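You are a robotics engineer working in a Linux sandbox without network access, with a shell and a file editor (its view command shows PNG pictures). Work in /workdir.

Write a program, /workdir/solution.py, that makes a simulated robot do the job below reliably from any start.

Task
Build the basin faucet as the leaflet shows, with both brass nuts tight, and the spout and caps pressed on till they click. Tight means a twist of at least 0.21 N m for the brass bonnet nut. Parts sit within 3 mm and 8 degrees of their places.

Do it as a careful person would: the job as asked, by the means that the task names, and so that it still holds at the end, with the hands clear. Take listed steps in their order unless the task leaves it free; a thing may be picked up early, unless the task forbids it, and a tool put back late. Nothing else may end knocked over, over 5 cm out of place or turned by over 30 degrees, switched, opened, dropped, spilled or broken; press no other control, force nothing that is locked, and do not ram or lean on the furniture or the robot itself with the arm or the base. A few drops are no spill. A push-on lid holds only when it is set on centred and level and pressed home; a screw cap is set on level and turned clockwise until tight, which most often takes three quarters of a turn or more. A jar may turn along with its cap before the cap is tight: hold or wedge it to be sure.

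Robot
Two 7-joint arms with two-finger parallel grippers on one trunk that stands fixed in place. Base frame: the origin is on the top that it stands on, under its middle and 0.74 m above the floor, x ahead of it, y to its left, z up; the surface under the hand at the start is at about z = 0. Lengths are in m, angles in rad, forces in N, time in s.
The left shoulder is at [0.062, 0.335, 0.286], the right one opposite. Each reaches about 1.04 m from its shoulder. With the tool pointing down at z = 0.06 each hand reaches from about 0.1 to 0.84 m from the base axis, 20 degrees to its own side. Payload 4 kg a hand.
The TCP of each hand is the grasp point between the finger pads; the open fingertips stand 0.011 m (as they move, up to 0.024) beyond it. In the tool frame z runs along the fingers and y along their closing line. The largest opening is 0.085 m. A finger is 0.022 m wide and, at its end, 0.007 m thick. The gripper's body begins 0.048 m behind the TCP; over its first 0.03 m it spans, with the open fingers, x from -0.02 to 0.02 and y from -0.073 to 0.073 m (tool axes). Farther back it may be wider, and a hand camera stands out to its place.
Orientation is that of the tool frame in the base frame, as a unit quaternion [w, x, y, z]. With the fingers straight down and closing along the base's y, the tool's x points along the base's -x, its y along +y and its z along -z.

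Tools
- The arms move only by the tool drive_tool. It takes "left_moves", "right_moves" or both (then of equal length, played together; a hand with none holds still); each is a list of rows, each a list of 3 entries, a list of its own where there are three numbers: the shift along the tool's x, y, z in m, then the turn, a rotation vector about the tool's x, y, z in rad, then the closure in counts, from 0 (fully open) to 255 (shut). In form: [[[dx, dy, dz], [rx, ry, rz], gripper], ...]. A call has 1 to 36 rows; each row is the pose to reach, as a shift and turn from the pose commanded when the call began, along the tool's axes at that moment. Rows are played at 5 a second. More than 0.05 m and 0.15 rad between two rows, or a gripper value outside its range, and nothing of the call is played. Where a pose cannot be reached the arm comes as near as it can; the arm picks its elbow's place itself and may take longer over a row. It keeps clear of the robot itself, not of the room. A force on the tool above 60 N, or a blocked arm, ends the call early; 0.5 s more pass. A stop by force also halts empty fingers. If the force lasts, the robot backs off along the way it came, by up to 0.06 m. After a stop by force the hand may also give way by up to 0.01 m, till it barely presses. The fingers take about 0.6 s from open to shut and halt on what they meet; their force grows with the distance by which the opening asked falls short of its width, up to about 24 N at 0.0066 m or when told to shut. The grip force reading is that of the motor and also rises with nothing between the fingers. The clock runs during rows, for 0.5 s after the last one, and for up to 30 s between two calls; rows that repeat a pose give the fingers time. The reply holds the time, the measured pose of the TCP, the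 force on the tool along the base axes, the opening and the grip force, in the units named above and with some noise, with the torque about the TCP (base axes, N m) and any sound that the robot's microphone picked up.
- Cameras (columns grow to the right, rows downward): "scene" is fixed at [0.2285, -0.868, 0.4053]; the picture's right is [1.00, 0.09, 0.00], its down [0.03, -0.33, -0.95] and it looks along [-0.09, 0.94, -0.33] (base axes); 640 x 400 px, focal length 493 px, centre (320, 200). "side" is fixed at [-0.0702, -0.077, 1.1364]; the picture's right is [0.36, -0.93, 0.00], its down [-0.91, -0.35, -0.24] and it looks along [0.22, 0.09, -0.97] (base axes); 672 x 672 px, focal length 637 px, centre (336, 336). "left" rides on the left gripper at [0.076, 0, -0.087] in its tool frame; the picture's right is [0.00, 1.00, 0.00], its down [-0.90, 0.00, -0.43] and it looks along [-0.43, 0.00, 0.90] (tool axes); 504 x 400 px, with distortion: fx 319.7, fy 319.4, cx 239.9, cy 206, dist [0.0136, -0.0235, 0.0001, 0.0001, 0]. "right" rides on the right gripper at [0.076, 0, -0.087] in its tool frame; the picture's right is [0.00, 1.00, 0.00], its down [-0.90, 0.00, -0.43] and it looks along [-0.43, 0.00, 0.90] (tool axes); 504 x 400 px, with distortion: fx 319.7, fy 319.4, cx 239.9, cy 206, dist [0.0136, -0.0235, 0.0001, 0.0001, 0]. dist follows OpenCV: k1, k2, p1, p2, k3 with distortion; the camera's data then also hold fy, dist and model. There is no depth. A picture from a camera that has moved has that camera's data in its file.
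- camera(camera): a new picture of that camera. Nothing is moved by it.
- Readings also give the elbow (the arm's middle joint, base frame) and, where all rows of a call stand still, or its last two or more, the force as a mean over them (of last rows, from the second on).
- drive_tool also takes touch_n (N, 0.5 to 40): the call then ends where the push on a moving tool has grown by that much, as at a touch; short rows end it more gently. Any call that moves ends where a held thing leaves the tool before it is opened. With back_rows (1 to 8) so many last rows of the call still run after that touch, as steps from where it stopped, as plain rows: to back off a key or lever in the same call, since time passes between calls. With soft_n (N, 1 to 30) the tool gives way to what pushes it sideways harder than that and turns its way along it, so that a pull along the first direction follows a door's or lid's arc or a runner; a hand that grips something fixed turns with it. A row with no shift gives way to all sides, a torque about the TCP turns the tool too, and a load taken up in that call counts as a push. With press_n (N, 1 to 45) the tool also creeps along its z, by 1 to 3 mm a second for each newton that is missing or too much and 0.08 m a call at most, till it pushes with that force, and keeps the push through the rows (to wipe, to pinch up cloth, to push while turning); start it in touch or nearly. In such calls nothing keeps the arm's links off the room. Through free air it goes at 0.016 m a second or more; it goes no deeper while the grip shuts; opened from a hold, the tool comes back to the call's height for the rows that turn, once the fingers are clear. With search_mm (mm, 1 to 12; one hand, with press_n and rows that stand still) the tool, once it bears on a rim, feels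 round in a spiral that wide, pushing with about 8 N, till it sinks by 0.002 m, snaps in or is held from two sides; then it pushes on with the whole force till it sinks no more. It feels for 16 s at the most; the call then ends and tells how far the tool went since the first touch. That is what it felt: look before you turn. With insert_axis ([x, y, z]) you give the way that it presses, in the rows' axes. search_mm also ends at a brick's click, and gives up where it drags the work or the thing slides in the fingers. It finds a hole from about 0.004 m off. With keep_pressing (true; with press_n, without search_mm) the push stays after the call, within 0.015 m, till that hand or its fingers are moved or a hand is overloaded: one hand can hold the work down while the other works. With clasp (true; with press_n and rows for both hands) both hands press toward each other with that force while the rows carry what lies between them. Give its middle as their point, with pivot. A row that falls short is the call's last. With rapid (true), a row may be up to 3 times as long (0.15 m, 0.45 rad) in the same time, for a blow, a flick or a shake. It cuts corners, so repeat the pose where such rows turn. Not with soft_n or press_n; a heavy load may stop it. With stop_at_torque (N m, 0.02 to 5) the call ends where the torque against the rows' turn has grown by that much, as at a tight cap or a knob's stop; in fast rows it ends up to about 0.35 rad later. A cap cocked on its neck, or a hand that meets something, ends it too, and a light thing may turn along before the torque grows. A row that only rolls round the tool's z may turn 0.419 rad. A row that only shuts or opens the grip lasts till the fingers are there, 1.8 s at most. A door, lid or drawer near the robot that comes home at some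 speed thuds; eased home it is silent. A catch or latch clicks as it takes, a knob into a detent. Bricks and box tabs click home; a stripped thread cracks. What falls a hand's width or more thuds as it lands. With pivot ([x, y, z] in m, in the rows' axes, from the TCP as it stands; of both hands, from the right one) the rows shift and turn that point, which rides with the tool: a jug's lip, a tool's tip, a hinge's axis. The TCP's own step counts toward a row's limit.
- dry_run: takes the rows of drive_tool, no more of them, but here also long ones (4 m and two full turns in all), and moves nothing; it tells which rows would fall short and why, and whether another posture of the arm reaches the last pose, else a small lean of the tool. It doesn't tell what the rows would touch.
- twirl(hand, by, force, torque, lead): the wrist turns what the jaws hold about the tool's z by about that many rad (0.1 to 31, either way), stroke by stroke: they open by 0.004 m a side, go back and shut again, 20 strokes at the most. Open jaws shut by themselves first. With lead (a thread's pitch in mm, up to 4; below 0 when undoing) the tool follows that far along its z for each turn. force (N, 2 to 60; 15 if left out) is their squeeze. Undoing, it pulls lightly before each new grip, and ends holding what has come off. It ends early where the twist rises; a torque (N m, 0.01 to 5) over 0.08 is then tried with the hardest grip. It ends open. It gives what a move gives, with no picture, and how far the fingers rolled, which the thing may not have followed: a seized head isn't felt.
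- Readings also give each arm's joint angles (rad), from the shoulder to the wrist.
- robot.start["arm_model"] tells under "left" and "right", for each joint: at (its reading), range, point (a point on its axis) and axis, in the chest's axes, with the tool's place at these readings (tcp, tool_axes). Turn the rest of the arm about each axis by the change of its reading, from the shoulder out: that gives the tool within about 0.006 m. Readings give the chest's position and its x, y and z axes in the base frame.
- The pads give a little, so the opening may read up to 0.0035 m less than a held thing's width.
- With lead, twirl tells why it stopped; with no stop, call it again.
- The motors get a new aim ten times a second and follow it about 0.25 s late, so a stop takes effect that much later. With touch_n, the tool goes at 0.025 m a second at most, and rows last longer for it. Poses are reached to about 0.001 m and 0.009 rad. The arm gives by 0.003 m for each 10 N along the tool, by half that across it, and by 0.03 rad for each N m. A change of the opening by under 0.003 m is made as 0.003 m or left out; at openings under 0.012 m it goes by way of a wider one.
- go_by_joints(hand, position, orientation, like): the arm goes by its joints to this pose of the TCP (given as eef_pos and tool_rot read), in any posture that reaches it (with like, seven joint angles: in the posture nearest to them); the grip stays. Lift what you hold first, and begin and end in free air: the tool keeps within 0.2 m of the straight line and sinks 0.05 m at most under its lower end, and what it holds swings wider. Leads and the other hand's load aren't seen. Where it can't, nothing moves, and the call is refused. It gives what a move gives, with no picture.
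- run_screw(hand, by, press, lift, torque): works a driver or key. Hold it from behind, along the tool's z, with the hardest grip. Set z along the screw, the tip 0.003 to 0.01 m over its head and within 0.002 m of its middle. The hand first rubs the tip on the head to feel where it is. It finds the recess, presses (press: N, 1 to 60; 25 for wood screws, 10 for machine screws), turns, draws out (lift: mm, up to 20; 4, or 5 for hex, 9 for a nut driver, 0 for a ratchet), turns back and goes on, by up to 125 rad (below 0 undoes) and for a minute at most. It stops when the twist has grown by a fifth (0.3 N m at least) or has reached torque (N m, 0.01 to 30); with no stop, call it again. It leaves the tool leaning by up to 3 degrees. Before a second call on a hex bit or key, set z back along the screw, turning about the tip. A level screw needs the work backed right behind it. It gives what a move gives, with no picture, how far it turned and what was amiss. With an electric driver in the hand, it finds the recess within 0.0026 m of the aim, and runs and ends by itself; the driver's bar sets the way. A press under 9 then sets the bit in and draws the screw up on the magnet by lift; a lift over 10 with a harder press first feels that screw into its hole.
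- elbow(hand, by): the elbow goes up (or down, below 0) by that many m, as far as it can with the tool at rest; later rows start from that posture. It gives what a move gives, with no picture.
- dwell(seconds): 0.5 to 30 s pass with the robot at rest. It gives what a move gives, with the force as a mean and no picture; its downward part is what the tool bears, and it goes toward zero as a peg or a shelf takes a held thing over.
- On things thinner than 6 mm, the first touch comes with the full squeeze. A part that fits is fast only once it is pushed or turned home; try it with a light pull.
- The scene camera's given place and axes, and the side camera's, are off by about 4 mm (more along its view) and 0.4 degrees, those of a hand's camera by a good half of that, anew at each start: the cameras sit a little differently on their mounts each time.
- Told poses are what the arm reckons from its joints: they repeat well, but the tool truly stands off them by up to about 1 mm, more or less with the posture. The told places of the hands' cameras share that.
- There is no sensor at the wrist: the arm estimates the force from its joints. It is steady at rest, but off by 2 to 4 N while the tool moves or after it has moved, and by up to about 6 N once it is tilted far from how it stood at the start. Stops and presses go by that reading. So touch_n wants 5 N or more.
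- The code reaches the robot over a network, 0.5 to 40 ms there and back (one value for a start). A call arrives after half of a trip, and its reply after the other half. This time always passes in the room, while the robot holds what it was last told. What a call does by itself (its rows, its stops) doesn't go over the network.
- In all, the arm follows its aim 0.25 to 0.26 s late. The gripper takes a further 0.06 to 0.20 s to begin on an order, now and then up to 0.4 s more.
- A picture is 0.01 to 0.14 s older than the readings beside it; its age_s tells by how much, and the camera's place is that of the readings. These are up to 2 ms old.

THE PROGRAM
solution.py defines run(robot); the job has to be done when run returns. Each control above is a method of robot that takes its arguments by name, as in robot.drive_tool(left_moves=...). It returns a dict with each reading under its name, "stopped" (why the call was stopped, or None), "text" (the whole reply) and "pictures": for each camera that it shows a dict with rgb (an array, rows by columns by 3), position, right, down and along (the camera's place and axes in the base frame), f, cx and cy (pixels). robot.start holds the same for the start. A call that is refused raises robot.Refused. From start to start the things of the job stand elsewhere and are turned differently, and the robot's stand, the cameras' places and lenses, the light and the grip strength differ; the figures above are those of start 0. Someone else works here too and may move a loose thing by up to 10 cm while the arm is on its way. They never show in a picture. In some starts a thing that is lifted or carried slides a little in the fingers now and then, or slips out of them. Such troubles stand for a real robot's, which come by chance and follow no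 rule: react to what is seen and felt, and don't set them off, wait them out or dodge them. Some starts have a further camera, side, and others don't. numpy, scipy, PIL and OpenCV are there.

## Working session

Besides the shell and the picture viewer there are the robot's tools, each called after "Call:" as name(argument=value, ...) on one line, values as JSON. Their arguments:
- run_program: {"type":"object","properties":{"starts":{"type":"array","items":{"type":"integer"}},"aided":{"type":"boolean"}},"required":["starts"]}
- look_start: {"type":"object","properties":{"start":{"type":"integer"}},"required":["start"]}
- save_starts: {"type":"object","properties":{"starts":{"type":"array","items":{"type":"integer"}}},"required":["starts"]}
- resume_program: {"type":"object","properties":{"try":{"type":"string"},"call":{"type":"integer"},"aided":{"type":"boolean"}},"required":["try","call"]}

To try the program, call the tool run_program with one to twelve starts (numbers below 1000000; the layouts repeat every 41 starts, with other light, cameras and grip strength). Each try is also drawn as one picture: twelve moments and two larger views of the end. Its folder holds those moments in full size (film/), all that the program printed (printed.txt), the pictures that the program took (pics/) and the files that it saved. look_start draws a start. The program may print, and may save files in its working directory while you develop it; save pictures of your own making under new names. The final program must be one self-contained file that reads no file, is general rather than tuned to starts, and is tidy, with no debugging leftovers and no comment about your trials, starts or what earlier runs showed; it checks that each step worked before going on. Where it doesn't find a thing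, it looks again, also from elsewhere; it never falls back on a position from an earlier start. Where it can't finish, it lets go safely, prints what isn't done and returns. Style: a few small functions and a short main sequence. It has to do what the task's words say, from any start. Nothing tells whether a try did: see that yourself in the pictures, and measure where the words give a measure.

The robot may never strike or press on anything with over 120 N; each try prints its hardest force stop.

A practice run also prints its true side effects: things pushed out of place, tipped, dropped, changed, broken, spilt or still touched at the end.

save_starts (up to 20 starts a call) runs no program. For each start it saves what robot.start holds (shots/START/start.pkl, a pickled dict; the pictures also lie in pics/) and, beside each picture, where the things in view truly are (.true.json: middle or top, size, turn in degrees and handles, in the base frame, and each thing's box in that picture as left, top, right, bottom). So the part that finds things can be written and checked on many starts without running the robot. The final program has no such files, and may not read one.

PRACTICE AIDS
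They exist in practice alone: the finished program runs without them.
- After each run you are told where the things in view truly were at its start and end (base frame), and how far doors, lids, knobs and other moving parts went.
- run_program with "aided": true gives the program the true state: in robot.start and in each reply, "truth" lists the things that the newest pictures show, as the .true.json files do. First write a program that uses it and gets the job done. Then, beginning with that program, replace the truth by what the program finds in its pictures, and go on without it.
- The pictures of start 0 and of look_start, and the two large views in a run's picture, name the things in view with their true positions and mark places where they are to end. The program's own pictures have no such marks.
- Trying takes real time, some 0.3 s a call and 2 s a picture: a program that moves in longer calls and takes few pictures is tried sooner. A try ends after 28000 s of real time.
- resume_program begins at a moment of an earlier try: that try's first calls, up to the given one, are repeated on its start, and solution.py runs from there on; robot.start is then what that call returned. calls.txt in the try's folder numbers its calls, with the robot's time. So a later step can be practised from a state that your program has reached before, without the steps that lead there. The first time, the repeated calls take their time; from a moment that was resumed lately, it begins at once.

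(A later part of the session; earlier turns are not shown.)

```bash
cd /workdir; cat src/g_bench.py; cat src/h_job.py
```

```text
# ---------------------------------------------------------------- what is known of the table

SURVEY = [((0.38, 0.27), (0.16, 0.48), 85), ((0.45, 0.27), (0.45, 0.52), 85), ((0.57, 0.22), (0.70, 0.28), 85),
          ((0.57, 0.05), (0.78, 0.03), 85), ((0.53, 0.17), (0.42, 0.20), 45), ((0.38, 0.10), (0.22, 0.10), 85),
          ((0.36, 0.19), (0.20, 0.22), 20)]  # eye, target and opening (mm), for the left arm


class Bench:
    """The arms, the body, the loose and the fitted parts, and the heights of all other things."""

    def __init__(self, robot):
        self.arms = [Arm(robot, side) for side in ("left", "right")]
        self.body, self.loose, self.fitted = None, [], []
        self.failed = []  # poses of a hand that led to trouble
        self.grasped = []  # the kind, for each grasp at a loose part
        self.other_things, self.surveys = np.zeros(ROOM.size, np.float32), 0

    def assembly(self):
        return placed(BODY, self.body) + [solid for part in self.fitted for solid in part.solids]

    def fixed(self):
        body = [] if self.body is None else [placed(BODY, self.body)]
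        return [POLE, *(arm.foot for arm in self.arms), *body, *(part.solids for part in self.fitted)]

    def shapes(self, without=None):
        return self.fixed() + [part.solids for part in self.loose if part is not without]

    def disturbed(self):
        """The kinds of which a part was handled and isn't fitted."""
        fitted = [part.kind for part in self.fitted]
        return [kind for kind in self.grasped if self.grasped.count(kind) > fitted.count(kind)]

    def under_spout(self):
        """The cells from which a part can't be lifted once the spout is on."""
        return ROOM.widened(relief([] if self.body is None else [placed(SPOUT.shape, self.body)]), 0.045) > 0

    def loose_parts(self, kind):
        """The loose parts of a kind, the best seen first."""
        return sorted((part for part in self.loose if part.kind is kind), key=lambda part: -part.mark)

    def look_from(self, stations):
        """Pictures from those stations (arm, pose and opening) that can be reached."""
        for arm, tool, opening in stations:
            with contextlib.suppress(Trouble, arm.robot.Refused):
                travel(self, arm, tool)
                arm.set_fingers(opening)
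                yield arm.look()

    def over_the_table(self):
        """Stations that show the whole table, each time from a little elsewhere."""
        aside = np.array([(0, 0, 0.52), (0.04, -0.03, 0.46), (-0.02, -0.02, 0.49)][self.surveys % 3])
        self.surveys += 1
        return [(arm, arm.aimed(((*eye, 0) + aside) * arm.mirror, (*target, 0) * arm.mirror, -Y), opening * MM)
                for arm, (eye, target, opening) in itertools.product(self.arms, SURVEY)]

    def beside(self, leaflet):
        """Stations that show the table past the ends of the leaflet."""
        for end in (0.24, -0.24):
            eye, target = carry(leaflet, np.array([(0.03, end, 0.5), (0.05, end, 0)]))
            arm = self.arms[int(eye[1] < 0)]
            yield arm, arm.aimed(eye, target, -Y), FULL_OPENING

    def look_around(self, arm, place):
        """Close pictures of a place from four sides."""
        return self.look_from((arm, pose(place, spin * Z) @ pose(turn=np.pi * Y) @ pose(-0.13 * Z), FULL_OPENING)
                              for spin in np.radians([-135, -45, 45, 135]))

    def look_at_body(self, arm):
        return list(self.look_around(arm, self.body[:3, 3] + 0.05 * Z))

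    def locate_body(self, views):
        """Finds the body, and the true places of the cameras on the hands; gives the closer views taken for it."""
        for arm in self.arms:
            calibrate_on_fingers(arm, [view for view in views if view.arm is arm])
        self.body = calibrate(self.arms, views, find_body(views))
        self.other_things = carve(views, self.shapes(), find_leaflet(views, self.body))
        closer = [view for arm in self.arms[::-1] for view in self.look_at_body(arm)]
        for _ in range(2):
            self.body = calibrate(self.arms, views + closer, self.body)
        return closer

    def survey(self):
        """Finds the body, if need be, and all that is still loose."""
        views = list(self.look_from(self.over_the_table()))
        if len({view.arm for view in views}) < 2:
            raise Trouble("the hands don't get over the table")
        if self.body is None:
            views += self.locate_body(views)
        leaflet = find_leaflet(views, self.body)
        if leaflet is not None:
            views += self.look_from(self.beside(leaflet))
            for view in views:
                view.clear &= ~view.silhouette(placed(LEAFLET, leaflet), 3)
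        self.loose = self.identify(views)
        self.other_things = carve(views, self.shapes(), leaflet)

    def identify(self, views):
        """The parts that are still wanted and their holders: as they were laid out, or else lying any way."""
        table = ROOM.places(np.nonzero(cv2.erode(ROOM.share(views, "table", 0), np.ones((15, 15))) > 0.5))
        plan = Plan(table.min(axis=0) - 0.09, table.max(axis=0) + 0.09, 3 * MM)
        wanted = [kind for kind, _ in STEPS[len(self.fitted):] if kind is not ROD]
        found = find_parts(views, plan, [RACK, STAND, *wanted], self.fixed(), self.disturbed())
        rods = [standing_rod(views, part.pose @ IN_RACK) for part in found if part.kind is RACK]
        for part in found:
            if part.kind in wanted:
                wanted.remove(part.kind)
        if ROD in self.disturbed() or all(rod.mark < FAINT for rod in rods):
            wanted.append(ROD)
        found += find_parts(views, plan, wanted, self.fixed() + [part.solids for part in found], wanted)
        return found + rods

    def search_plate(self, kind):
        """Looks whether a part has fallen on the body's plate; if so, its weakest sighting on the table was false."""
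        for arm in self.arms:
            views = self.look_at_body(arm)
            if len(views) > 2:
                for part in filter(None, [find_on_plate(views, kind, self.body, self.assembly())]):
                    wanted = [kind for kind, _ in STEPS[len(self.fitted):]].count(kind)
                    false = self.loose_parts(kind)[wanted - 1:]
                    self.loose = [part, *(other for other in self.loose if other not in false)]
                return

    def review(self, part, views):
        """Measures a loose part in close views, and seeks it there if it was moved or may lie otherwise."""
        if part.kind is ROD and tilt_of(part.pose) < 45:
            rack, = self.loose_parts(RACK)
            self.review(rack, views)
            seen = standing_rod(views, rack.pose @ IN_RACK, True)
        elif hull_of(part.solids)[:, 2].min() > 0.02:
            seen = sighted(views, part.kind, part.pose, True, screens=self.assembly())
        else:
            seen = sighted(views, part.kind, part.pose, True)
            if seen.mark < max(FAINT, part.mark / 2) or part.kind in self.disturbed():
                plan = Plan(part.pose[:3, 3] - 0.2, part.pose[:3, 3] + 0.2, 2 * MM)
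                for found in find_parts(views, plan, [part.kind], self.shapes(part), [part.kind]):
                    seen = found if found.mark > 1.1 * seen.mark else seen
        if seen.mark < np.clip(part.mark / 2, FAINT, 0.3):
            raise Trouble(f"the {part.kind.name} is no longer where it was")
        part.pose = seen.pose


# ---------------------------------------------------------------- handling parts

def take(bench, part, goal, choose=choose_way):
    """Looks at a loose part and lifts it; gives the way on which it goes on."""
    for _ in range(4):
        way = choose(bench, part, goal)
        if way is None:
            raise Trouble(f"the {part.kind.name} can't be reached")
        arm, planned = way.arm, part.pose @ way.grip
        travel(bench, arm, planned @ STAND_OFF)
        arm.set_fingers(way.hold.wide_open)
        bench.review(part, look_twice(bench, arm))
        tool = part.pose @ way.grip
        if alike(tool, planned, 8 * MM, 0.2) and Clearance(bench, part).cost(arm, tool, way.hold) < np.inf:
            bench.grasped.append(part.kind)
            grasp(arm, part, way.hold, way.grip)
            bench.loose.remove(part)
            arm.move(shifted(arm.aim, LIFT * Z), step=0.01)
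            return way
    raise Trouble(f"the {part.kind.name} doesn't stay put")


def grasp(arm, part, hold, grip):
    """Slides the open fingers over a part, shuts them on it and measures how it sits in them."""
    arm.hold = hold
    arm.reach(part.pose @ grip @ pose(-0.035 * Z))
    arm.reach(part.pose @ grip, step=0.005, touch_n=8)
    arm.set_fingers((hold.width - hold.squeeze) * MM)
    arm.load, arm.up, arm.clicked = Part(part.kind, inverse(arm.tool) @ part.pose), arm.tool[2, :3] * (1, 0, 1), False
    arm.load.pose[:3, 3] -= hold.pinch(part.kind, arm.load.pose)[:3, 3] * Y  # the pads centre it
    feel_load(arm, 1 * MM)


def let_go(arm):
    """Opens the fingers and backs away along them."""
    arm.load = None
    arm.set_fingers(max(arm.opening, arm.hold.wide_open - 2 * MM))
    arm.move(arm.aim @ pose(-0.03 * Z), step=0.01)
    arm.move(arm.aim @ pose(-0.06 * Z))
    arm.hold = None


def swung(view, T, pinch):
    """The pose of the held spout, whose weight may have swung it from T about the pinched point."""
    swings = [nudged(T, np.array([0, 0, 0, *turn * view.tool[:3, 1]]), pinch) for turn in np.radians(range(-90, 91, 5))]
    return max([T, *swings], key=lambda at: rating([view], SPOUT.shape, at, held=True).sum() + 0.18 * (at is T))


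def feel_load(arm, slide=2.5 * MM, view=None):
    """Makes sure that the part is in the fingers, and measures it anew if it has slid or tipped in them."""
    view, kind, T = view or arm.look(), arm.load.kind, arm.tool @ arm.load.pose
    if arm.opening / MM > arm.hold.width + 2.5:
        arm.lose_load()
    if kind is not SEAT:  # rubber is squashed out of shape
        axis, pinch = arm.hold.pinch(kind, T)[:3, 2:].T
        was_up, arm.up = arm.up, view.tool[2, :3] * (1, 0, 1)
        slack = play((0.1, 0.1, 0), (0.3, 0.5 if kind is ROD else 3, 0), view.tool)
        slack[[0, 2], :3] += slide * np.array([was_up - arm.up, arm.up]) @ view.tool[:3, :3].T  # it slides downward
        slack[5, 3:] = np.radians(4 if kind is SPOUT else 0.5) * axis
        found = swung(view, T, pinch) if kind is SPOUT else T
        found = match([view], kind.shape, found, slack, 4, pinch, held=True)[0]
        found = refine([view], kind.shape, found, slack / 2, about=pinch, held=True)
        before, after = (rating([view], kind.shape, there, held=True) for there in (T, found))
        if (after - before).sum() > 0.07:
            arm.load.pose = inverse(view.tool) @ found
            if not alike(T, found, 1, 0.35):
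                raise Trouble(f"the {kind.name} has swung round in the fingers")
    return view


def set_down(bench, arm, goal):
    """Puts the held part on the table."""
    part = Part(arm.load.kind, settled(arm.load.kind, goal), 0.4)
    travel(bench, arm, shifted(goal, 0.025 * Z) @ inverse(arm.load.pose))
    feel_load(arm)
    arm.move(shifted(goal, 0.01 * Z) @ inverse(arm.load.pose), step=0.005, touch_n=8)
    arm.move(shifted(goal, -0.5 * MM * Z) @ inverse(arm.load.pose), step=0.002, touch_n=5)
    let_go(arm)
    bench.loose.append(part)
    return part


def hand_over(bench, giver, place, way):
    """Passes the held part to the other hand, at a place in the air."""
    travel(bench, giver, place @ inverse(giver.load.pose))
    near = feel_load(giver)
    part = Part(giver.load.kind, giver.tool @ giver.load.pose)
    travel(bench, way.arm, part.pose @ way.grip @ STAND_OFF)
    way.arm.set_fingers(way.hold.wide_open)
    views, screens = [near, way.arm.look()], placed(HAND + fingers(giver.opening), giver.tool)
    slack, pinch = play((1.5,) * 3, (2,) * 3), giver.hold.pinch(part.kind, part.pose)[:3, 3]
    part.pose = match(views, part.kind.shape, part.pose, slack, 3, pinch, screens=screens)[0]
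    part.pose = refine(views, part.kind.shape, part.pose, slack / 2, about=pinch, screens=screens)
    grasp(way.arm, part, way.hold, way.grip)
    let_go(giver)
    travel(bench, giver, giver.rest)


def set_aside(bench, part):
    way = take(bench, part, bench.body @ pose(0.1 * Z), way_aside)
    set_down(bench, way.arm, way.goal)


def make_room_at(bench, part):
    """Moves the nearest part aside that crowds this one."""
    others = [other for other in bench.loose if other is not part and other.kind not in (RACK, STAND, ROD)]
    gaps = [(cdist(hull_of(part.solids), hull_of(other.solids)).min(), other) for other in others]
    for gap, other in cheapest(gaps):
        if gap < 0.06:
            set_aside(bench, other)
    return part


def make_room_for_spout(bench):
    """Moves the parts aside that the spout would stand over."""
    for part in list(bench.loose):
        if part.kind in (HANDLE, *CAPS) and bench.under_spout()[ROOM.cells(hull_of(part.solids))].any():
            set_aside(bench, part)


def fetch(bench, kind, goal):
    """Gets a part into a hand that can take it to the goal; gives that way."""
    parts = bench.loose_parts(kind)
    if not parts:
        raise Trouble(f"no {kind.name} is seen")
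    part = next((part for part in parts if choose_way(bench, part, goal)), None) or make_room_at(bench, parts[0])
    for _ in range(5):
        way = take(bench, part, goal)
        if way.final:
            return way
        if way.taker:
            hand_over(bench, way.arm, way.goal, way.taker)
            return way.taker
        part = set_down(bench, way.arm, way.goal)
    raise Trouble(f"the {kind.name} can't be taken to its place")


def put_away(bench, arm):
    """Puts the held part on a free place, as nearly at rest as it can be."""
    draw_out(arm)
    feel_load(arm)
    clearance, kind, grip = Clearance(bench), arm.load.kind, inverse(arm.load.pose)
    places = free_places(bench, clearance)
    for _, goal in cheapest(landings(clearance, arm, kind, arm.hold, grip, places, kind.tilts[0], 180)):
        set_down(bench, arm, goal)


def free_hands(bench):
    """Leaves both hands empty and clear of the things."""
    for arm in sorted(bench.arms, key=lambda arm: arm.load is not None):
        bench.failed.append(arm.tool)
        for step in (lambda: arm.load and put_away(bench, arm), lambda: arm.hold and let_go(arm)):
            with contextlib.suppress(Trouble, arm.robot.Refused):
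                step()


# ---------------------------------------------------------------- building

def as_seen(bench, views, goal, *in_the_way):
    """Where a pose on the body lies by close views of the body, and of a valve that is still open there."""
    screens = [solid for part in (*in_the_way, *bench.fitted) for solid in part.solids]
    body = refine(views, BODY, bench.body, play((1.5, 1.5, 0.7), (0.1, 0.1, 0.3)), (4, 3, 2, 1.5, 1.5), screens=screens)
    if len(bench.fitted) < 4 and len(views) > 1:
        body = refine(views, [VALVES[len(bench.fitted) % 2]], body, play((0.5, 0.5, 0.5)), screens=screens)
    return body @ inverse(bench.body) @ goal


def line_up(bench, arm, goal):
    """Brings the held part near its goal and looks at both; gives the goal as seen."""
    kind = arm.load.kind
    rise = (kind.entry - kind.release) * MM
    travel(bench, arm, shifted(goal, (rise + 0.045) * Z) @ inverse(arm.load.pose))
    views = look_twice(bench, arm)
    feel_load(arm, view=views[-1])
    seen = as_seen(bench, views, goal, Part(kind, arm.tool @ arm.load.pose))
    arm.reach(shifted(seen, (rise + 7 * MM) * Z) @ inverse(arm.load.pose), step=0.01)
    feel_load(arm)
    return seen


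def lower(arm, goal):
    """Lowers the held part as far as it goes without force; tells whether that is down to the goal."""
    kind, way = arm.load.kind, (goal - arm.aim @ arm.load.pose)[2, 3] * Z
    arm.move(shifted(arm.aim, way), step=(1 if kind is SEAT else 3) * MM, touch_n=6)
    return (arm.tool @ arm.load.pose - goal)[2, 3] < kind.short * MM


def slip_in(arm, goal):
    """Lowers the held part from right over the goal, and feels for the way in; tells whether it went down."""
    kind = arm.load.kind
    pecks = {SEAT: 5, ROD: 20}.get(kind, 1)  # these would tip in the fingers if they were rubbed on the rim
    for peck in range(pecks):
        there = shifted(goal, carry(pose(turn=2.4 * peck * Z), 0.8 * MM * np.sqrt(peck + (peck > 0)) * X))
        arm.move(shifted(there, (kind.entry - kind.release + 1.5) * MM * Z) @ inverse(arm.load.pose), step=0.003)
        arm.centre_load(there)
        if lower(arm, goal):
            return True
    if pecks == 1:
        arm.stay(1, search_mm=3, **arm.pushing(9))
        return lower(arm, goal)


def draw_out(arm):
    """Lifts the held part clear of where it goes in."""
    rise = (arm.load.kind.entry + 9) * MM - (arm.aim @ arm.load.pose)[2, 3]
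    arm.move(shifted(arm.aim, max(rise, 0) * Z), step=0.005)


def in_notches(arm, goal):
    """Whether the held cartridge is all the way down; the loosened fingertips feel for its shoulder."""
    load, arm.load, over = arm.load, None, arm.aim
    arm.set_fingers(12.4 * MM)
    shoulder = carry(goal, load.kind.shape[2].corners[-1, 1] * Z)[2]
    arm.move(shifted(over, (shoulder - carry(over, fingertip(arm.opening) * Z)[2]) * Z), step=2 * MM, touch_n=6)
    gap = carry(arm.tool, fingertip(arm.opening) * Z)[2] - shoulder
    arm.move(over, step=3 * MM)
    arm.set_fingers((arm.hold.width - arm.hold.squeeze) * MM)
    arm.load = load
    return gap < 2.2 * MM


def set_on(bench, arm, goal):
    """Sets the held part on the body; gives the pose in which it went on."""
    kind = arm.load.kind
    for _ in range(4):
        seen = line_up(bench, arm, goal)
        if slip_in(arm, seen) and (kind not in CARTRIDGES or in_notches(arm, seen)):
            return goal
        draw_out(arm)
        if kind in CARTRIDGES:  # its lugs may lie across the notches
            goal = min((goal @ pose(turn=turn * Z) for turn in (-np.pi / 2, np.pi / 2)),
                       key=lambda T: Clearance(bench).cost(arm, T @ inverse(arm.load.pose), arm.hold, 0.1))
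    raise Trouble(f"the {kind.name} doesn't go on")


def go_over(bench, part):
    """Takes an open hand over a part on the body, as straight above as it needs; gives the arm and its grip."""
    clearance, ways = Clearance(bench), itertools.product(bench.arms, slants(part.kind.slant * (part.kind is not NUT)))
    for _, arm, grip in cheapest((cost, arm, grip) for arm, slant in ways
                                 for cost, grip in clearance.fitting(arm, part.kind, part.pose, slant)):
        travel(bench, arm, part.pose @ grip @ STAND_OFF)
        arm.set_fingers(part.kind.holds[0].wide_open)
        return arm, grip
    raise Trouble(f"the {part.kind.name} can't be reached on the body")


def regrip(bench, part):
    """Takes a part that is on the body, and sets it straight."""
    arm, grip = go_over(bench, part)
    views = look_twice(bench, arm)
    home = seen = as_seen(bench, views, part.pose, part)
    if part.kind is SPOUT:  # it may have turned
        seen = match(views, SPOUT.shape, home, play((0.3, 0.3, 0.5), (0, 0, 6)), 4)[0]
    grasp(arm, Part(part.kind, seen), part.kind.holds[0], grip)
    arm.move(home @ grip, rows=4)
    return arm


def screw_tight(arm):
    """Screws the held nut down till the twist has risen well over what is asked."""
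    arm.load, start = None, arm.aim
    for _ in range(4):
        arm.call(arm.robot.twirl, start, hand=arm.side, by=30, torque=0.3, force=20, lead=1.5)
        if "torque" in arm.stopped:
            return arm.call(arm.robot.twirl, start, hand=arm.side, by=1, torque=0.4, force=20, lead=1.5)
    raise Trouble("the nut doesn't get tight")


def click_home(arm):
    for force in (10, 15, 20, 25):
        if not arm.clicked:
            arm.stay(6, **arm.pushing(force))
    if not arm.clicked:
        raise Trouble(f"the {arm.load.kind.name} didn't click")


def stand_up(bench, rod):
    """Pinches the rod's knob against its lean and lets it come to rest, till it is felt and seen to be upright."""
    arm, _ = go_over(bench, Part(KNOB, rod.pose))
    for pinches in range(12):
        views = look_twice(bench, arm)
        home = as_seen(bench, views, rod.pose, rod)
        aside = knob_aside(views, home)
        if pinches and np.linalg.norm(aside) < (3.5 if pinches < 7 else 4.5) * MM:
            rod.fast = True
            return
        knob = Part(KNOB, pose(home[:3, 3] - aside / 5, (bearing(aside) + np.pi / 2) * Z))
        arm, grip = go_over(bench, knob)
        grasp(arm, knob, KNOB.holds[0], grip)
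        arm.load = None
        arm.set_fingers(16.5 * MM)
        arm.stay(6)
        let_go(arm)
    raise Trouble("the rod doesn't stay upright")


def fasten(arm, part):
    """Screws the held part tight or presses it home, and lets it go."""
    try:
        (screw_tight if part.kind is NUT else click_home)(arm)
        part.pose[2, 3], part.fast = part.kind.home * MM, True
    finally:
        let_go(arm)


def shows(bench, view, part):
    """Whether a view shows a part in its place."""
    if part.kind is SEAT:  # it darkens the inside of its valve, which is else brassy
        mouth, plate = (np.vstack([ring_points(r * MM, z * MM, MM)[0] for r in radii])
                        for radii, z in (((2, 4, 6, 8), 26.5), ((24,), 0)))
        tint = tints(view.rgb) - view.arm.table_tint
        red, blue, light = tint[view.cells(carry(part.pose, mouth))].T
        dark = light < np.median(tint[view.cells(carry(part.pose, plate))][:, 2]) - 0.6
        return (dark & (red - blue < 0.16)).mean() > 0.32
    marks = match([view], part.kind.shape, part.pose, play((0.7, 0.7, 0.5), (0, 0, 1)), 2, screens=bench.assembly())[1]
    return marks[0] * marks[1] > (0.3 if part.kind in (NUT, COLLAR) else 0.15)  # these hide edges like their own


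def check(bench, arm, part):
    """Makes sure that a part sits in its place, by a look from where the hand is or else from around."""
    views = itertools.chain([arm.look()], bench.look_around(arm, part.pose[:3, 3] + 0.01 * Z))
    if not any(shows(bench, view, part) for view in views):
        raise Trouble(f"the {part.kind.name} isn't in its place")


def fit(bench, kind, spot):
    """Brings a part to its place on the body."""
    if kind is SPOUT:
        make_room_for_spout(bench)
    way = fetch(bench, kind, bench.body @ pose(np.array([*spot, kind.release]) * MM))
    arm, part = way.arm, Part(kind, way.goal, fast=kind not in (NUT, SPOUT, *CAPS, ROD))
    try:
        part.pose = set_on(bench, arm, way.goal)
    except Slipped:
        if apart(arm.tool, way.goal) > 0.04:  # else it may have fallen into its place
            raise
    if arm.load and (kind in CAPS or kind is NUT and tilt_of(arm.tool) > 177):
        bench.fitted.append(part)
        return fasten(arm, part)
    unsure = kind in CARTRIDGES and not arm.load  # its lugs may lie across the notches, so it is taken again
    let_go(arm)
    part.pose[2, 3] = (kind.home + 2 * unsure if part.fast else kind.release) * MM
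    if kind is not ROD:  # the fingers feel for that
        check(bench, arm, part)
    (bench.loose if unsure else bench.fitted).append(part)


def go_on(bench):
    """Makes the last part fast if it isn't yet, or else fits the next one."""
    if all(part.fast for part in bench.fitted):
        return fit(bench, *STEPS[len(bench.fitted)])
    part = bench.fitted[-1]
    if part.kind is not ROD:
        return fasten(regrip(bench, part), part)
    try:
        stand_up(bench, part)
    except Slipped:
        bench.fitted.remove(part)
        raise


def steps_left(bench):
    return [kind.name for kind, _ in STEPS[sum(part.fast for part in bench.fitted):]]


def run(robot):
    bench, troubles = Bench(robot), []
    while steps_left(bench) and troubles.count(steps_left(bench)) < 6:
        try:
            bench.survey()
            if troubles.count(steps_left(bench)) in (2, 4) and bench.disturbed():
                bench.search_plate(bench.disturbed()[-1])
            while steps_left(bench):
                go_on(bench)
        except (Trouble, robot.Refused, ValueError, cv2.error) as trouble:
            print("trouble:", trouble)
            troubles.append(steps_left(bench))
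            free_hands(bench)
    for arm in bench.arms:
        with contextlib.suppress(Trouble, robot.Refused):
            travel(bench, arm, arm.rest)
    if steps_left(bench):
        print("not done:", ", ".join(steps_left(bench)))
```

```bash
cd /workdir; cat src/f_planning.py; cat src/c_arm.py
```

```text
# ---------------------------------------------------------------- planning moves

STAND_OFF = pose(-0.09 * Z)  # from a grip to where the hand's camera looks at it
OPEN_AIR = np.array([0.4, 0, 0.33])
LIFT = 0.04  # of a part off the table
OVER_TABLE = 1.2 * MM  # where the fingertips stay
HAND_POINTS = next(skin_of(HAND, 10 * MM))
LINK_RING = 0.045 * np.vstack([np.eye(3), -np.eye(3)])


@functools.cache
def finger_points(opening):
    points, normals, _ = skin_of(fingers(opening), 3 * MM)
    return points[normals[:, 2] > -0.5]


def wide_points(arm):
    """Points on an arm's fingers and on what they hold, in the tool frame."""
    load = [next(skin_of(arm.load.solids, 6 * MM))] if arm.load else []
    return np.vstack([finger_points(round(arm.opening, 3))[::5], *load])


def relief(shapes):
    """The heights of some shapes over the cells of the room."""
    heights = np.zeros(ROOM.size, np.float32)
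    for hull in sorted((hull_of([solid]) for shape in shapes for solid in shape), key=lambda hull: hull[:, 2].max()):
        cv2.fillConvexPoly(heights, cv2.convexHull(np.column_stack(ROOM.cells(hull)[::-1])), hull[:, 2].max())
    return heights


class Clearance:
    """What the arms have to keep clear of."""

    def __init__(self, bench, without=None):
        self.near = np.maximum(bench.other_things, relief(bench.shapes(without)))
        self.far = ROOM.widened(self.near, 12 * MM)
        self.columns, self.failed = [solid for arm in bench.arms for solid in arm.column], bench.failed

    @staticmethod
    def under(heights, points, margin):
        return np.count_nonzero(points[:, 2] < heights[ROOM.cells(points)] + margin)

    def allows(self, arm, angles, more=np.empty((0, 3)), closely=False):
        """Whether the hand, the arm and more points of the tool frame stay well clear in a posture, or just clear."""
        tool, joints = arm.chain(angles)
        links = (np.linspace(joints[3], joints[5], 9)[:, None] + LINK_RING).reshape(-1, 3)
        points = carry(tool, np.vstack([HAND_POINTS, more]))
        if closely:
            return not self.under(self.near, np.vstack([points, links]), 0)
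        return not self.under(self.far, np.vstack([points, links]), 8 * MM) and not inside(self.columns, points).any()

    def allows_way(self, arm, start, end, more):
        """Whether the way between two postures is free; an arm that is close to something may leave it closely."""
        way = np.linspace(start, end, int(abs(end - start).max() / 0.04) + 3)[1:-1]
        leaving = 0 if self.allows(arm, arm.angles) else 4
        return all(self.allows(arm, way[k], more, k < leaving) for k in np.argsort(np.arange(len(way)) % 5))

    def cost(self, arm, tool, hold, lift=LIFT):
        """How awkward a pose of the open hand is; infinite where it or the ways out of it aren't free."""
        points = carry(tool, finger_points(hold.wide_open))
        if self.under(self.near, points, -MM) > hold.grazing:
            return np.inf
        postures = [arm.posture(T) for T in (tool, tool @ STAND_OFF, shifted(tool, lift * Z))]
        if any(angles is None or not self.allows(arm, angles) for angles in postures):
            return np.inf
        strain = max(max(0.35 - arm.leeway(q), 0.7 - abs(q[3]), 0.25 - abs(q[5]), 0) for q in postures)
        crowding = self.under(self.far, points, 0.8 * MM) / 400
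        failures = sum(alike(tool, T, 0.02, 0.5) for T in self.failed)
        journey = abs(postures[0] - arm.angles).sum()
        return 1.5 * angle_between(tool[:3, 2], -Z) + strain + crowding + failures / 2 + journey / 100

    def fitting(self, arm, kind, T, slant, lift=0.1):
        """The free grips at a slant for fitting a part that is at T, after their costs."""
        level = [grip for grip in fitting_grips(kind, slant) if abs((T @ grip)[2, 1]) < 0.14 and (T @ grip)[2, 2] < 0]
        return [(self.cost(arm, T @ grip, kind.holds[0], lift), grip) for grip in level]

    def picks(self, arms, part):
        """The free ways to lift a part (arm, hold and grip) after their costs, the cheapest first."""
        def free(holds):
            return cheapest(((self.cost(arm, part.pose @ grip, hold) + rank / 2, arm, hold, grip)
                             for (rank, hold), lean in itertools.product(enumerate(holds), slants(48))
                             for grip in grips_of(part.kind, hold, part.pose, lean, floor) for arm in arms), 1000)

        floor = max(hull_of(part.solids)[:, 2].min(), 0) + OVER_TABLE
        return free(part.kind.holds) or free(part.kind.awkward_holds())


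def grips_of(kind, hold, T, lean, floor):
    """Poses of the tool, in the frame of a part at T, that pinch it with level pads and lean by so many degrees.

    Where the pads would reach below the floor, the pinched point moves toward their lower corner.
    """
    pinch, lean, width = hold.pinch(kind, T), np.radians(lean), hold.width * MM
    room = (pinch[2, 3] - floor) / MM + min(hold.aside * np.sin(lean), 0)
    share = min(room / (11 * abs(np.sin(lean)) + hold.depth * np.cos(lean)), 1)
    tips = np.array([11 * (1 - share) * np.sign(lean) + hold.aside, 0, share * hold.depth]) * MM
    coming, hull = np.vstack([finger_points(hold.wide_open), HAND_POINTS]), hull_of(kind.shape)
    for spin in np.radians(hold.spins):
        across = (pinch @ pose(turn=spin * Z))[:3, 1]
        if abs(across[2]) < 0.14 and share > 0 and abs(tips[0]) < 10 * MM:
            down = unit(across[2] * across - Z)
            grip = (inverse(T) @ pose_of_axes(pinch[:3, 3], np.cross(across, down), across, down)
                    @ pose(turn=lean * Y) @ pose(tips - fingertip(width) * Z))
            if not (inside(kind.shape, carry(grip, coming), 1.5 * MM).any()
                    or inside(fingers(width), carry(inverse(grip), hull), -1.2 * MM).any()
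                    or inside(kind.shape, carry(grip, finger_points(width)), -2 * MM).any()):
                yield grip


@functools.cache
def fitting_grips(kind, slant):
    hold = kind.holds[0]
    return list(grips_of(kind, hold, np.eye(4), slant, (hold.height - hold.depth) * MM))


def slants(most):
    return sorted(range(-most, most + 1, 8), key=abs)


def cheapest(options, count=1):
    """The cheapest of some options that begin with their costs, leaving out the impossible."""
    return sorted((option for option in options if option[0] < np.inf), key=lambda option: option[0])[:count]


@dataclass
class Way:
    """How a part is taken, and where that takes it."""
    arm: Arm
    hold: Hold
    grip: np.ndarray
    goal: np.ndarray
    final: bool = True
    taker: "Way" = None  # how the other hand takes it over there


def direct_way(bench, part, goal):
    """The best way to take a part to the goal in one grip, or None."""
    clearance, kind, least, best = Clearance(bench, part), part.kind, np.inf, None
    for slant, arm in itertools.product(slants(kind.slant), bench.arms):
        if 1.5 * abs(np.radians(slant)) < least:
            for cost, grip in cheapest(clearance.fitting(arm, kind, part.pose, slant, LIFT)):
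                for more, end in cheapest(clearance.fitting(arm, kind, goal, slant)):
                    if cost + more < least:
                        least, best = cost + more, Way(arm, kind.holds[0], grip, goal @ end @ inverse(grip))
    return best


def way_by_table(bench, part, goal, tilt=0, stops=1):
    """A way to set a part down at that tilt, at a free place from which it gets to the goal; or None."""
    if stops and tilt in part.kind.tilts:
        clearance = Clearance(bench, part)
        places = free_places(bench, clearance)
        ways = (Way(arm, hold, grip, T, False)
                for _, arm, hold, grip in clearance.picks(bench.arms, part)
                for _, T in cheapest(landings(clearance, arm, part.kind, hold, grip, places, tilt, 11), 60)[::5])
        for way in itertools.islice(ways, 16):
            if choose_way(bench, Part(part.kind, settled(part.kind, way.goal)), goal, stops - 1):
                return way


def free_places(bench, clearance):
    """Places on the bare table between the arms, the roomiest first."""
    room = cv2.distanceTransform(np.uint8(clearance.near + bench.under_spout() == 0), cv2.DIST_L2, 5) * ROOM.cell
    places = np.array(list(itertools.product(np.arange(0.2, 0.62, 0.02), np.arange(-0.3, 0.31, 0.02), [0])))
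    worth = np.minimum(room[ROOM.cells(places)], 0.07) - 0.1 * np.linalg.norm(places - 0.38 * X, axis=1)
    kept = []
    for place in places[np.argsort(-worth)[:120]]:
        if all(np.linalg.norm(place - other) > 0.07 for other in kept):
            kept.append(place)
    return kept[:6]


def landings(clearance, arm, kind, hold, grip, places, tilt, tolerance):
    """Poses, after their costs, in which a held part can be let go on the table within some degrees of a tilt."""
    for lean in np.radians(slants(56)):
        T = grounded(kind, pose(turn=(np.pi + lean) * Y) @ inverse(grip))
        drop = max(OVER_TABLE - carry(T @ grip, finger_points(hold.width * MM))[:, 2].min(), 0)
        middle = middle_of(placed(kind.shape, T))
        T = shifted(T, drop * Z - middle * (1, 1, 0))
        askew = np.degrees(np.arcsin(min(np.hypot(*T[2, :3:2]), 1))) if kind is SPOUT else abs(tilt_of(T) - tilt)
        if askew < tolerance and drop < 6 * MM:
            points = hull_of(placed(kind.shape, T))
            for (rank, place), yaw in itertools.product(enumerate(places), np.radians(ROUND[::2])):
                there = pose(place, yaw * Z)
                if not clearance.far[ROOM.cells(carry(there, points))].any():
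                    cost = clearance.cost(arm, there @ T @ grip, hold)
                    yield cost + askew / 20 + (2 * drop + middle[2]) / (10 * MM) + rank / 20, there @ T


def room_for_both(hold, pick, way):
    """Whether two hands have room on one part: as the taker comes, as both hold it, and as the giver leaves."""
    stages = ((hold.width * MM, way.hold.wide_open, 2 * MM), (hold.width * MM, way.hold.width * MM, -MM),
              (hold.wide_open, way.hold.width * MM, 2 * MM))
    return not any(inside(placed(HAND + fingers(giving), pick),
                          carry(way.grip, np.vstack([finger_points(taking), HAND_POINTS])), gap).any()
                   for giving, taking, gap in stages)


def way_by_both_hands(bench, part, goal):
    """A way to lift a part with one hand and to pass it to the other, which can take it to the goal; or None."""
    clearance, kind = Clearance(bench, part), part.kind
    puts = [(cost, Way(taker, kind.holds[0], grip, goal))
            for taker, slant in itertools.product(bench.arms, slants(kind.slant))
            for cost, grip in cheapest(clearance.fitting(taker, kind, goal, slant))]
    options = [(cost + more, giver, hold, pick, way) for cost, giver, hold, pick in clearance.picks(bench.arms, part)
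               for more, way in puts if way.arm is not giver]
    roomy = (option for option in cheapest(options, 2000) if room_for_both(*option[2:]))
    for _, giver, hold, pick, way in itertools.islice(roomy, 12):
        for _, place in cheapest(meeting_places(clearance, Way(giver, hold, pick, part.pose), way)):
            return Way(giver, hold, pick, place, False, way)


def meeting_places(clearance, giver, taker):
    """Poses in the air, after their costs, where the hands of two ways can hold a part, each from its own side."""
    across = unit((taker.grip - giver.grip)[:3, 2]) * giver.arm.mirror[1]
    up = -unit((taker.grip + giver.grip)[:3, :3] @ (Z - 1e-3 * X))
    part = inverse(pose_of_axes(0 * Z, np.cross(across, up), across, up))
    for x, z, pitch, yaw in itertools.product((0.36, 0.46), (0.25, 0.33), (0, -0.4, -0.8), (0, -0.4, 0.4)):
        place = pose((x, 0, z), yaw * Z) @ pose(turn=pitch * Y) @ part
        yield sum(clearance.cost(way.arm, place @ way.grip, way.hold, 0.1) for way in (giver, taker)) + abs(yaw), place


def way_aside(bench, part, goal, stops=2):
    """A way to set a part down at a free place, at any tilt at which it can rest; or None."""
    return next(filter(None, (way_by_table(bench, part, goal, tilt, stops) for tilt in part.kind.tilts)), None)


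def choose_way(bench, part, goal, stops=2):
    """The simplest way for a part toward the goal, with so many stops on the table at most; or None."""
    return (direct_way(bench, part, goal) or way_by_table(bench, part, goal, 0, stops)
            or way_by_both_hands(bench, part, goal) or way_aside(bench, part, goal, 2 * (stops == 2)))


def travel(bench, arm, tool, detour=True):
    """Takes a hand to a pose by the lowest free way, with the other one out of it if that is empty."""
    for other in bench.arms:
        if other is not arm and tool is not arm.rest and not other.load:
            if not alike(other.tool, other.rest, 0.02, 0.1):
                travel(bench, other, other.rest)
    if alike(arm.aim, tool, 5 * MM, 0.05):
        return arm.reach(tool)
    clearance, points, heights = Clearance(bench), wide_points(arm), np.arange(0, 0.3, 0.03)
    for back, lift, rise in sorted(itertools.product((0, 0.065), heights, heights), key=sum):
        first, last = shifted(arm.aim, lift * Z) @ pose(-back * Z), shifted(tool, rise * Z)
        start, end = arm.posture_near(first) if back or lift else arm.angles, arm.posture(last)
        if start is None or end is None or not clearance.allows(arm, end):
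            continue
        if clearance.allows_way(arm, start, end, points):
            arm.reach(first)
            arm.swing(last, end)
            return arm.reach(tool)
    if not detour:
        bench.failed.append(tool @ inverse(STAND_OFF))
        raise Trouble(f"the {arm.side} arm has no free way")
    travel(bench, arm, shifted(tool, OPEN_AIR - tool[:3, 3]), False)
    travel(bench, arm, tool, False)


def look_twice(bench, arm):
    """Views with the wrist turned aside, where it is free to turn, and then from where the hand is."""
    clearance, points, here = Clearance(bench), wide_points(arm), arm.aim
    for turn in np.radians([90, -90, 55, -55]):
        sweep = arm.angles + np.outer(np.linspace(0.1, 1, 8) * turn, np.eye(7)[6] * arm.signs)
        if arm.leeway(sweep) > 0.04 and all(clearance.allows(arm, angles, points) for angles in sweep):
            arm.reach(here @ pose(turn=turn * Z))
            aside = arm.look()
            arm.reach(here)
            return [aside, arm.look()]
    return [arm.look()]


# ---------------------------------------------------------------- arms

class Arm:
    """One arm with its gripper and its camera."""

    def __init__(self, robot, side):
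        self.robot, self.side, self.closure, self.clicked, self.stopped = robot, side, 0, False, ""
        self.load = None  # the part in the fingers, with its pose in the tool frame
        self.up = -Z  # the way up along the pads, in the tool frame, when the load was last measured
        self.hold = None  # how the fingers go for a part, till they let go
        start, model = robot.start, robot.start["arm_model"][side]
        chest = pose_of_axes(start["chest position"], *start["chest axes"])
        self.at, self.limits = np.array(model["at"]), np.array(model["range"])
        self.pivots = carry(chest, np.array(model["point"]))
        self.axes = unit(np.array(model["axis"])) @ chest[:3, :3].T
        self.tool_at = chest @ pose_of_axes(model["tcp"], *model["tool_axes"])
        self.upright, joints = self.chain(np.zeros(7))
        self.shoulder = np.array([*joints[0, :2], joints[1, 2]])
        self.lengths = np.diff([*joints[1::2, 2], self.upright[2, 3]])
        self.signs = np.array([np.sign((turn_of(self.chain(step)[0] @ inverse(self.upright))).sum())
                               for step in 0.1 * np.eye(7)])
        self.mirror = np.array([1, np.sign(self.shoulder[1]), 1])
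        self.rest = self.chain(np.array([-0.15 * self.mirror[1], -0.1, 0, 0.7, 0, 1.1, 0]) * self.signs)[0]
        self.foot = [Turned("", [(50, 0), (50, 350)], 0, self.shoulder * (1, 1, 0) / MM)]
        self.column = [Turned("", [(50, -120), (100, -70), (100, 500)], 0, self.shoulder / MM)]  # for hands to shun
        self.read(start)
        self.aim = self.tool  # the pose last commanded
        self.mount = inverse(self.tool) @ camera_pose(start["pictures"][side])
        self.table_tint = np.array([-0.02, -0.19, 4.9], np.float32)  # the least green that it may look

    def read(self, reply):
        w, x, y, z = reply[self.side + "_tool_rot"]
        self.tool = pose(reply[self.side + "_eef_pos"], Rotation.from_quat([x, y, z, w]).as_rotvec())
        self.angles = np.array(reply[self.side + "_joint angles"])
        self.opening = reply[self.side + "_opening"]

    def call(self, control, aim, **arguments):
        """Calls a control that is to take the hand to aim; tells whether something stopped it."""
        reply = control(**arguments)
        self.read(reply)
        self.stopped = stopped = reply["stopped"] or ""
        self.aim = aim if alike(self.tool, aim, 1.3 * MM, 0.02) and not stopped else self.tool
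        self.clicked |= "heard: snap" in reply["text"]
        if self.load and self.opening / MM < max(self.hold.width - self.hold.squeeze, 1.5) + 1:
            self.lose_load()
        return stopped and "left the tool" not in stopped

    def lose_load(self):
        load, self.load = self.load, None
        raise Slipped(f"the fingers don't hold the {load.kind.name}")

    def expect(self, tool, distance=3.5 * MM):
        if not alike(self.tool, tool, distance, 0.05):
            raise Trouble(f"the {self.side} hand stopped short")

    def chain(self, angles):
        """The tool's pose and the places of the joints."""
        T, joints = np.eye(4), []
        for pivot, axis, angle in zip(self.pivots, self.axes, angles - self.at):
            joints.append(carry(T, pivot))
            T = T @ pose(pivot, axis * angle) @ pose(-pivot)
        return T @ self.tool_at, np.array(joints)

    def posture(self, tool):
        """Joint angles within their ranges that give this pose, or None."""
        angles = self.solve(tool)
        return angles if angles is not None and self.leeway(angles) > 0.04 else None

    def posture_near(self, tool):
        """The joint angles after a short straight move to this pose, or None."""
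        before, after = self.solve(self.aim), self.solve(tool)
        if before is not None and after is not None:
            angles = self.angles + wrapped(after - before)
            return angles if self.leeway(angles) > 0 else None

    def solve(self, tool):
        """Joint angles with the elbow on top that give this pose, or None."""
        upper, lower, hand = self.lengths
        wrist = tool[:3, 3] - hand * tool[:3, 2] - self.shoulder
        aside = self.upright[1, 3] - self.shoulder[1]
        out = np.sqrt(max(wrist[:2] @ wrist[:2] - aside ** 2, 1e-6))
        cosine = (out ** 2 + wrist[2] ** 2 - upper ** 2 - lower ** 2) / (2 * upper * lower)
        if abs(cosine) > 0.98:
            return None
        heading, bend = bearing(wrist) - np.arctan2(aside, out), np.arccos(cosine)
        lean = np.arctan2(out, wrist[2]) - np.arctan2(lower * np.sin(bend), upper + lower * np.cos(bend))
        R = (inverse(pose(turn=heading * Z) @ pose(turn=(lean + bend) * Y)) @ tool)[:3, :3] @ self.upright[:3, :3].T
        roll, pitch, spin = bearing(R[:, 2]), np.arccos(np.clip(R[2, 2], -1, 1)), np.arctan2(R[2, 1], -R[2, 0])
        if abs(roll) > 2:
            roll, pitch, spin = roll + np.pi, -pitch, spin + np.pi
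        return wrapped(np.array([heading, lean, 0, bend, roll, pitch, spin])) * self.signs

    def leeway(self, angles):
        return np.minimum(angles - self.limits[:, 0], self.limits[:, 1] - angles).min()

    def swing(self, tool, angles):
        """Goes to a pose by the joints, in halves where that way is much bowed, and straight where it is refused."""
        half = (self.angles + angles) / 2
        halfway = self.chain(half)[0]
        if np.linalg.norm((halfway - (self.tool + tool) / 2)[:3, 3]) < 0.14:
            x, y, z, w = Rotation.from_matrix(tool[:3, :3]).as_quat()
            with contextlib.suppress(self.robot.Refused):
                self.call(self.robot.go_by_joints, tool, hand=self.side, position=tool[:3, 3].tolist(),
                          orientation=[w, x, y, z], like=angles.tolist())
                return self.expect(tool, 12 * MM)
        if abs(angles - half).max() < 0.15:
            return self.reach(tool)
        self.swing(halfway, half)
        self.swing(tool, angles)

    def move(self, tool, step=0.03, rows=1, **options):
        """Goes straight toward a pose, by so many m a row."""
        change = inverse(self.aim) @ tool
        shift, turn = change[:3, 3], turn_of(change)
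        count = min(int(max(np.linalg.norm(shift) / step, np.linalg.norm(turn) / 0.12)) + rows, 36)
        moves = [[(shift * k).tolist(), (turn * k).tolist(), self.closure] for k in np.arange(1, count + 1) / count]
        return self.call(self.robot.drive_tool, tool, **{self.side + "_moves": moves}, **options)

    def stay(self, rows, **options):
        return self.move(self.aim, rows=rows, **options)

    def reach(self, tool, **options):
        """Goes straight to a pose, and makes sure that it got there."""
        for _ in range(2):
            if alike(self.aim, tool, 0.05 * MM, 0.001) or self.move(tool, **options):
                break
        self.expect(tool)

    def centre_load(self, goal):
        """Creeps till the held part stands right over the goal."""
        for _ in range(5):
            if apart(self.tool @ self.load.pose, goal) > 0.2 * MM:
                self.move(shifted(self.aim, (goal - self.tool @ self.load.pose)[:3, 3] * (0.8, 0.8, 0)), rows=2)

    def pushing(self, force):
        """The options of a move that pushes straight down."""
        return {"press_n": force, "insert_axis": (-self.tool[2, :3]).tolist()}

    def set_fingers(self, opening):
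        closure, self.closure = self.closure, int(np.clip(round((FULL_OPENING - opening) * 3000), 0, 255))
        if closure != self.closure:
            self.stay(1)
            self.stay(2)

    def look(self):
        self.call(self.robot.dwell, self.aim, seconds=0.5)
        return View(self.robot.camera(camera=self.side)["pictures"][self.side], self.tool, self)

    def aimed(self, eye, target, right):
        """The pose of the tool in which its camera looks from eye at target."""
        along = unit(np.subtract(target, eye))
        down = unit(np.cross(along, right))
        return pose_of_axes(eye, np.cross(down, along), down, along) @ inverse(self.mount)
```

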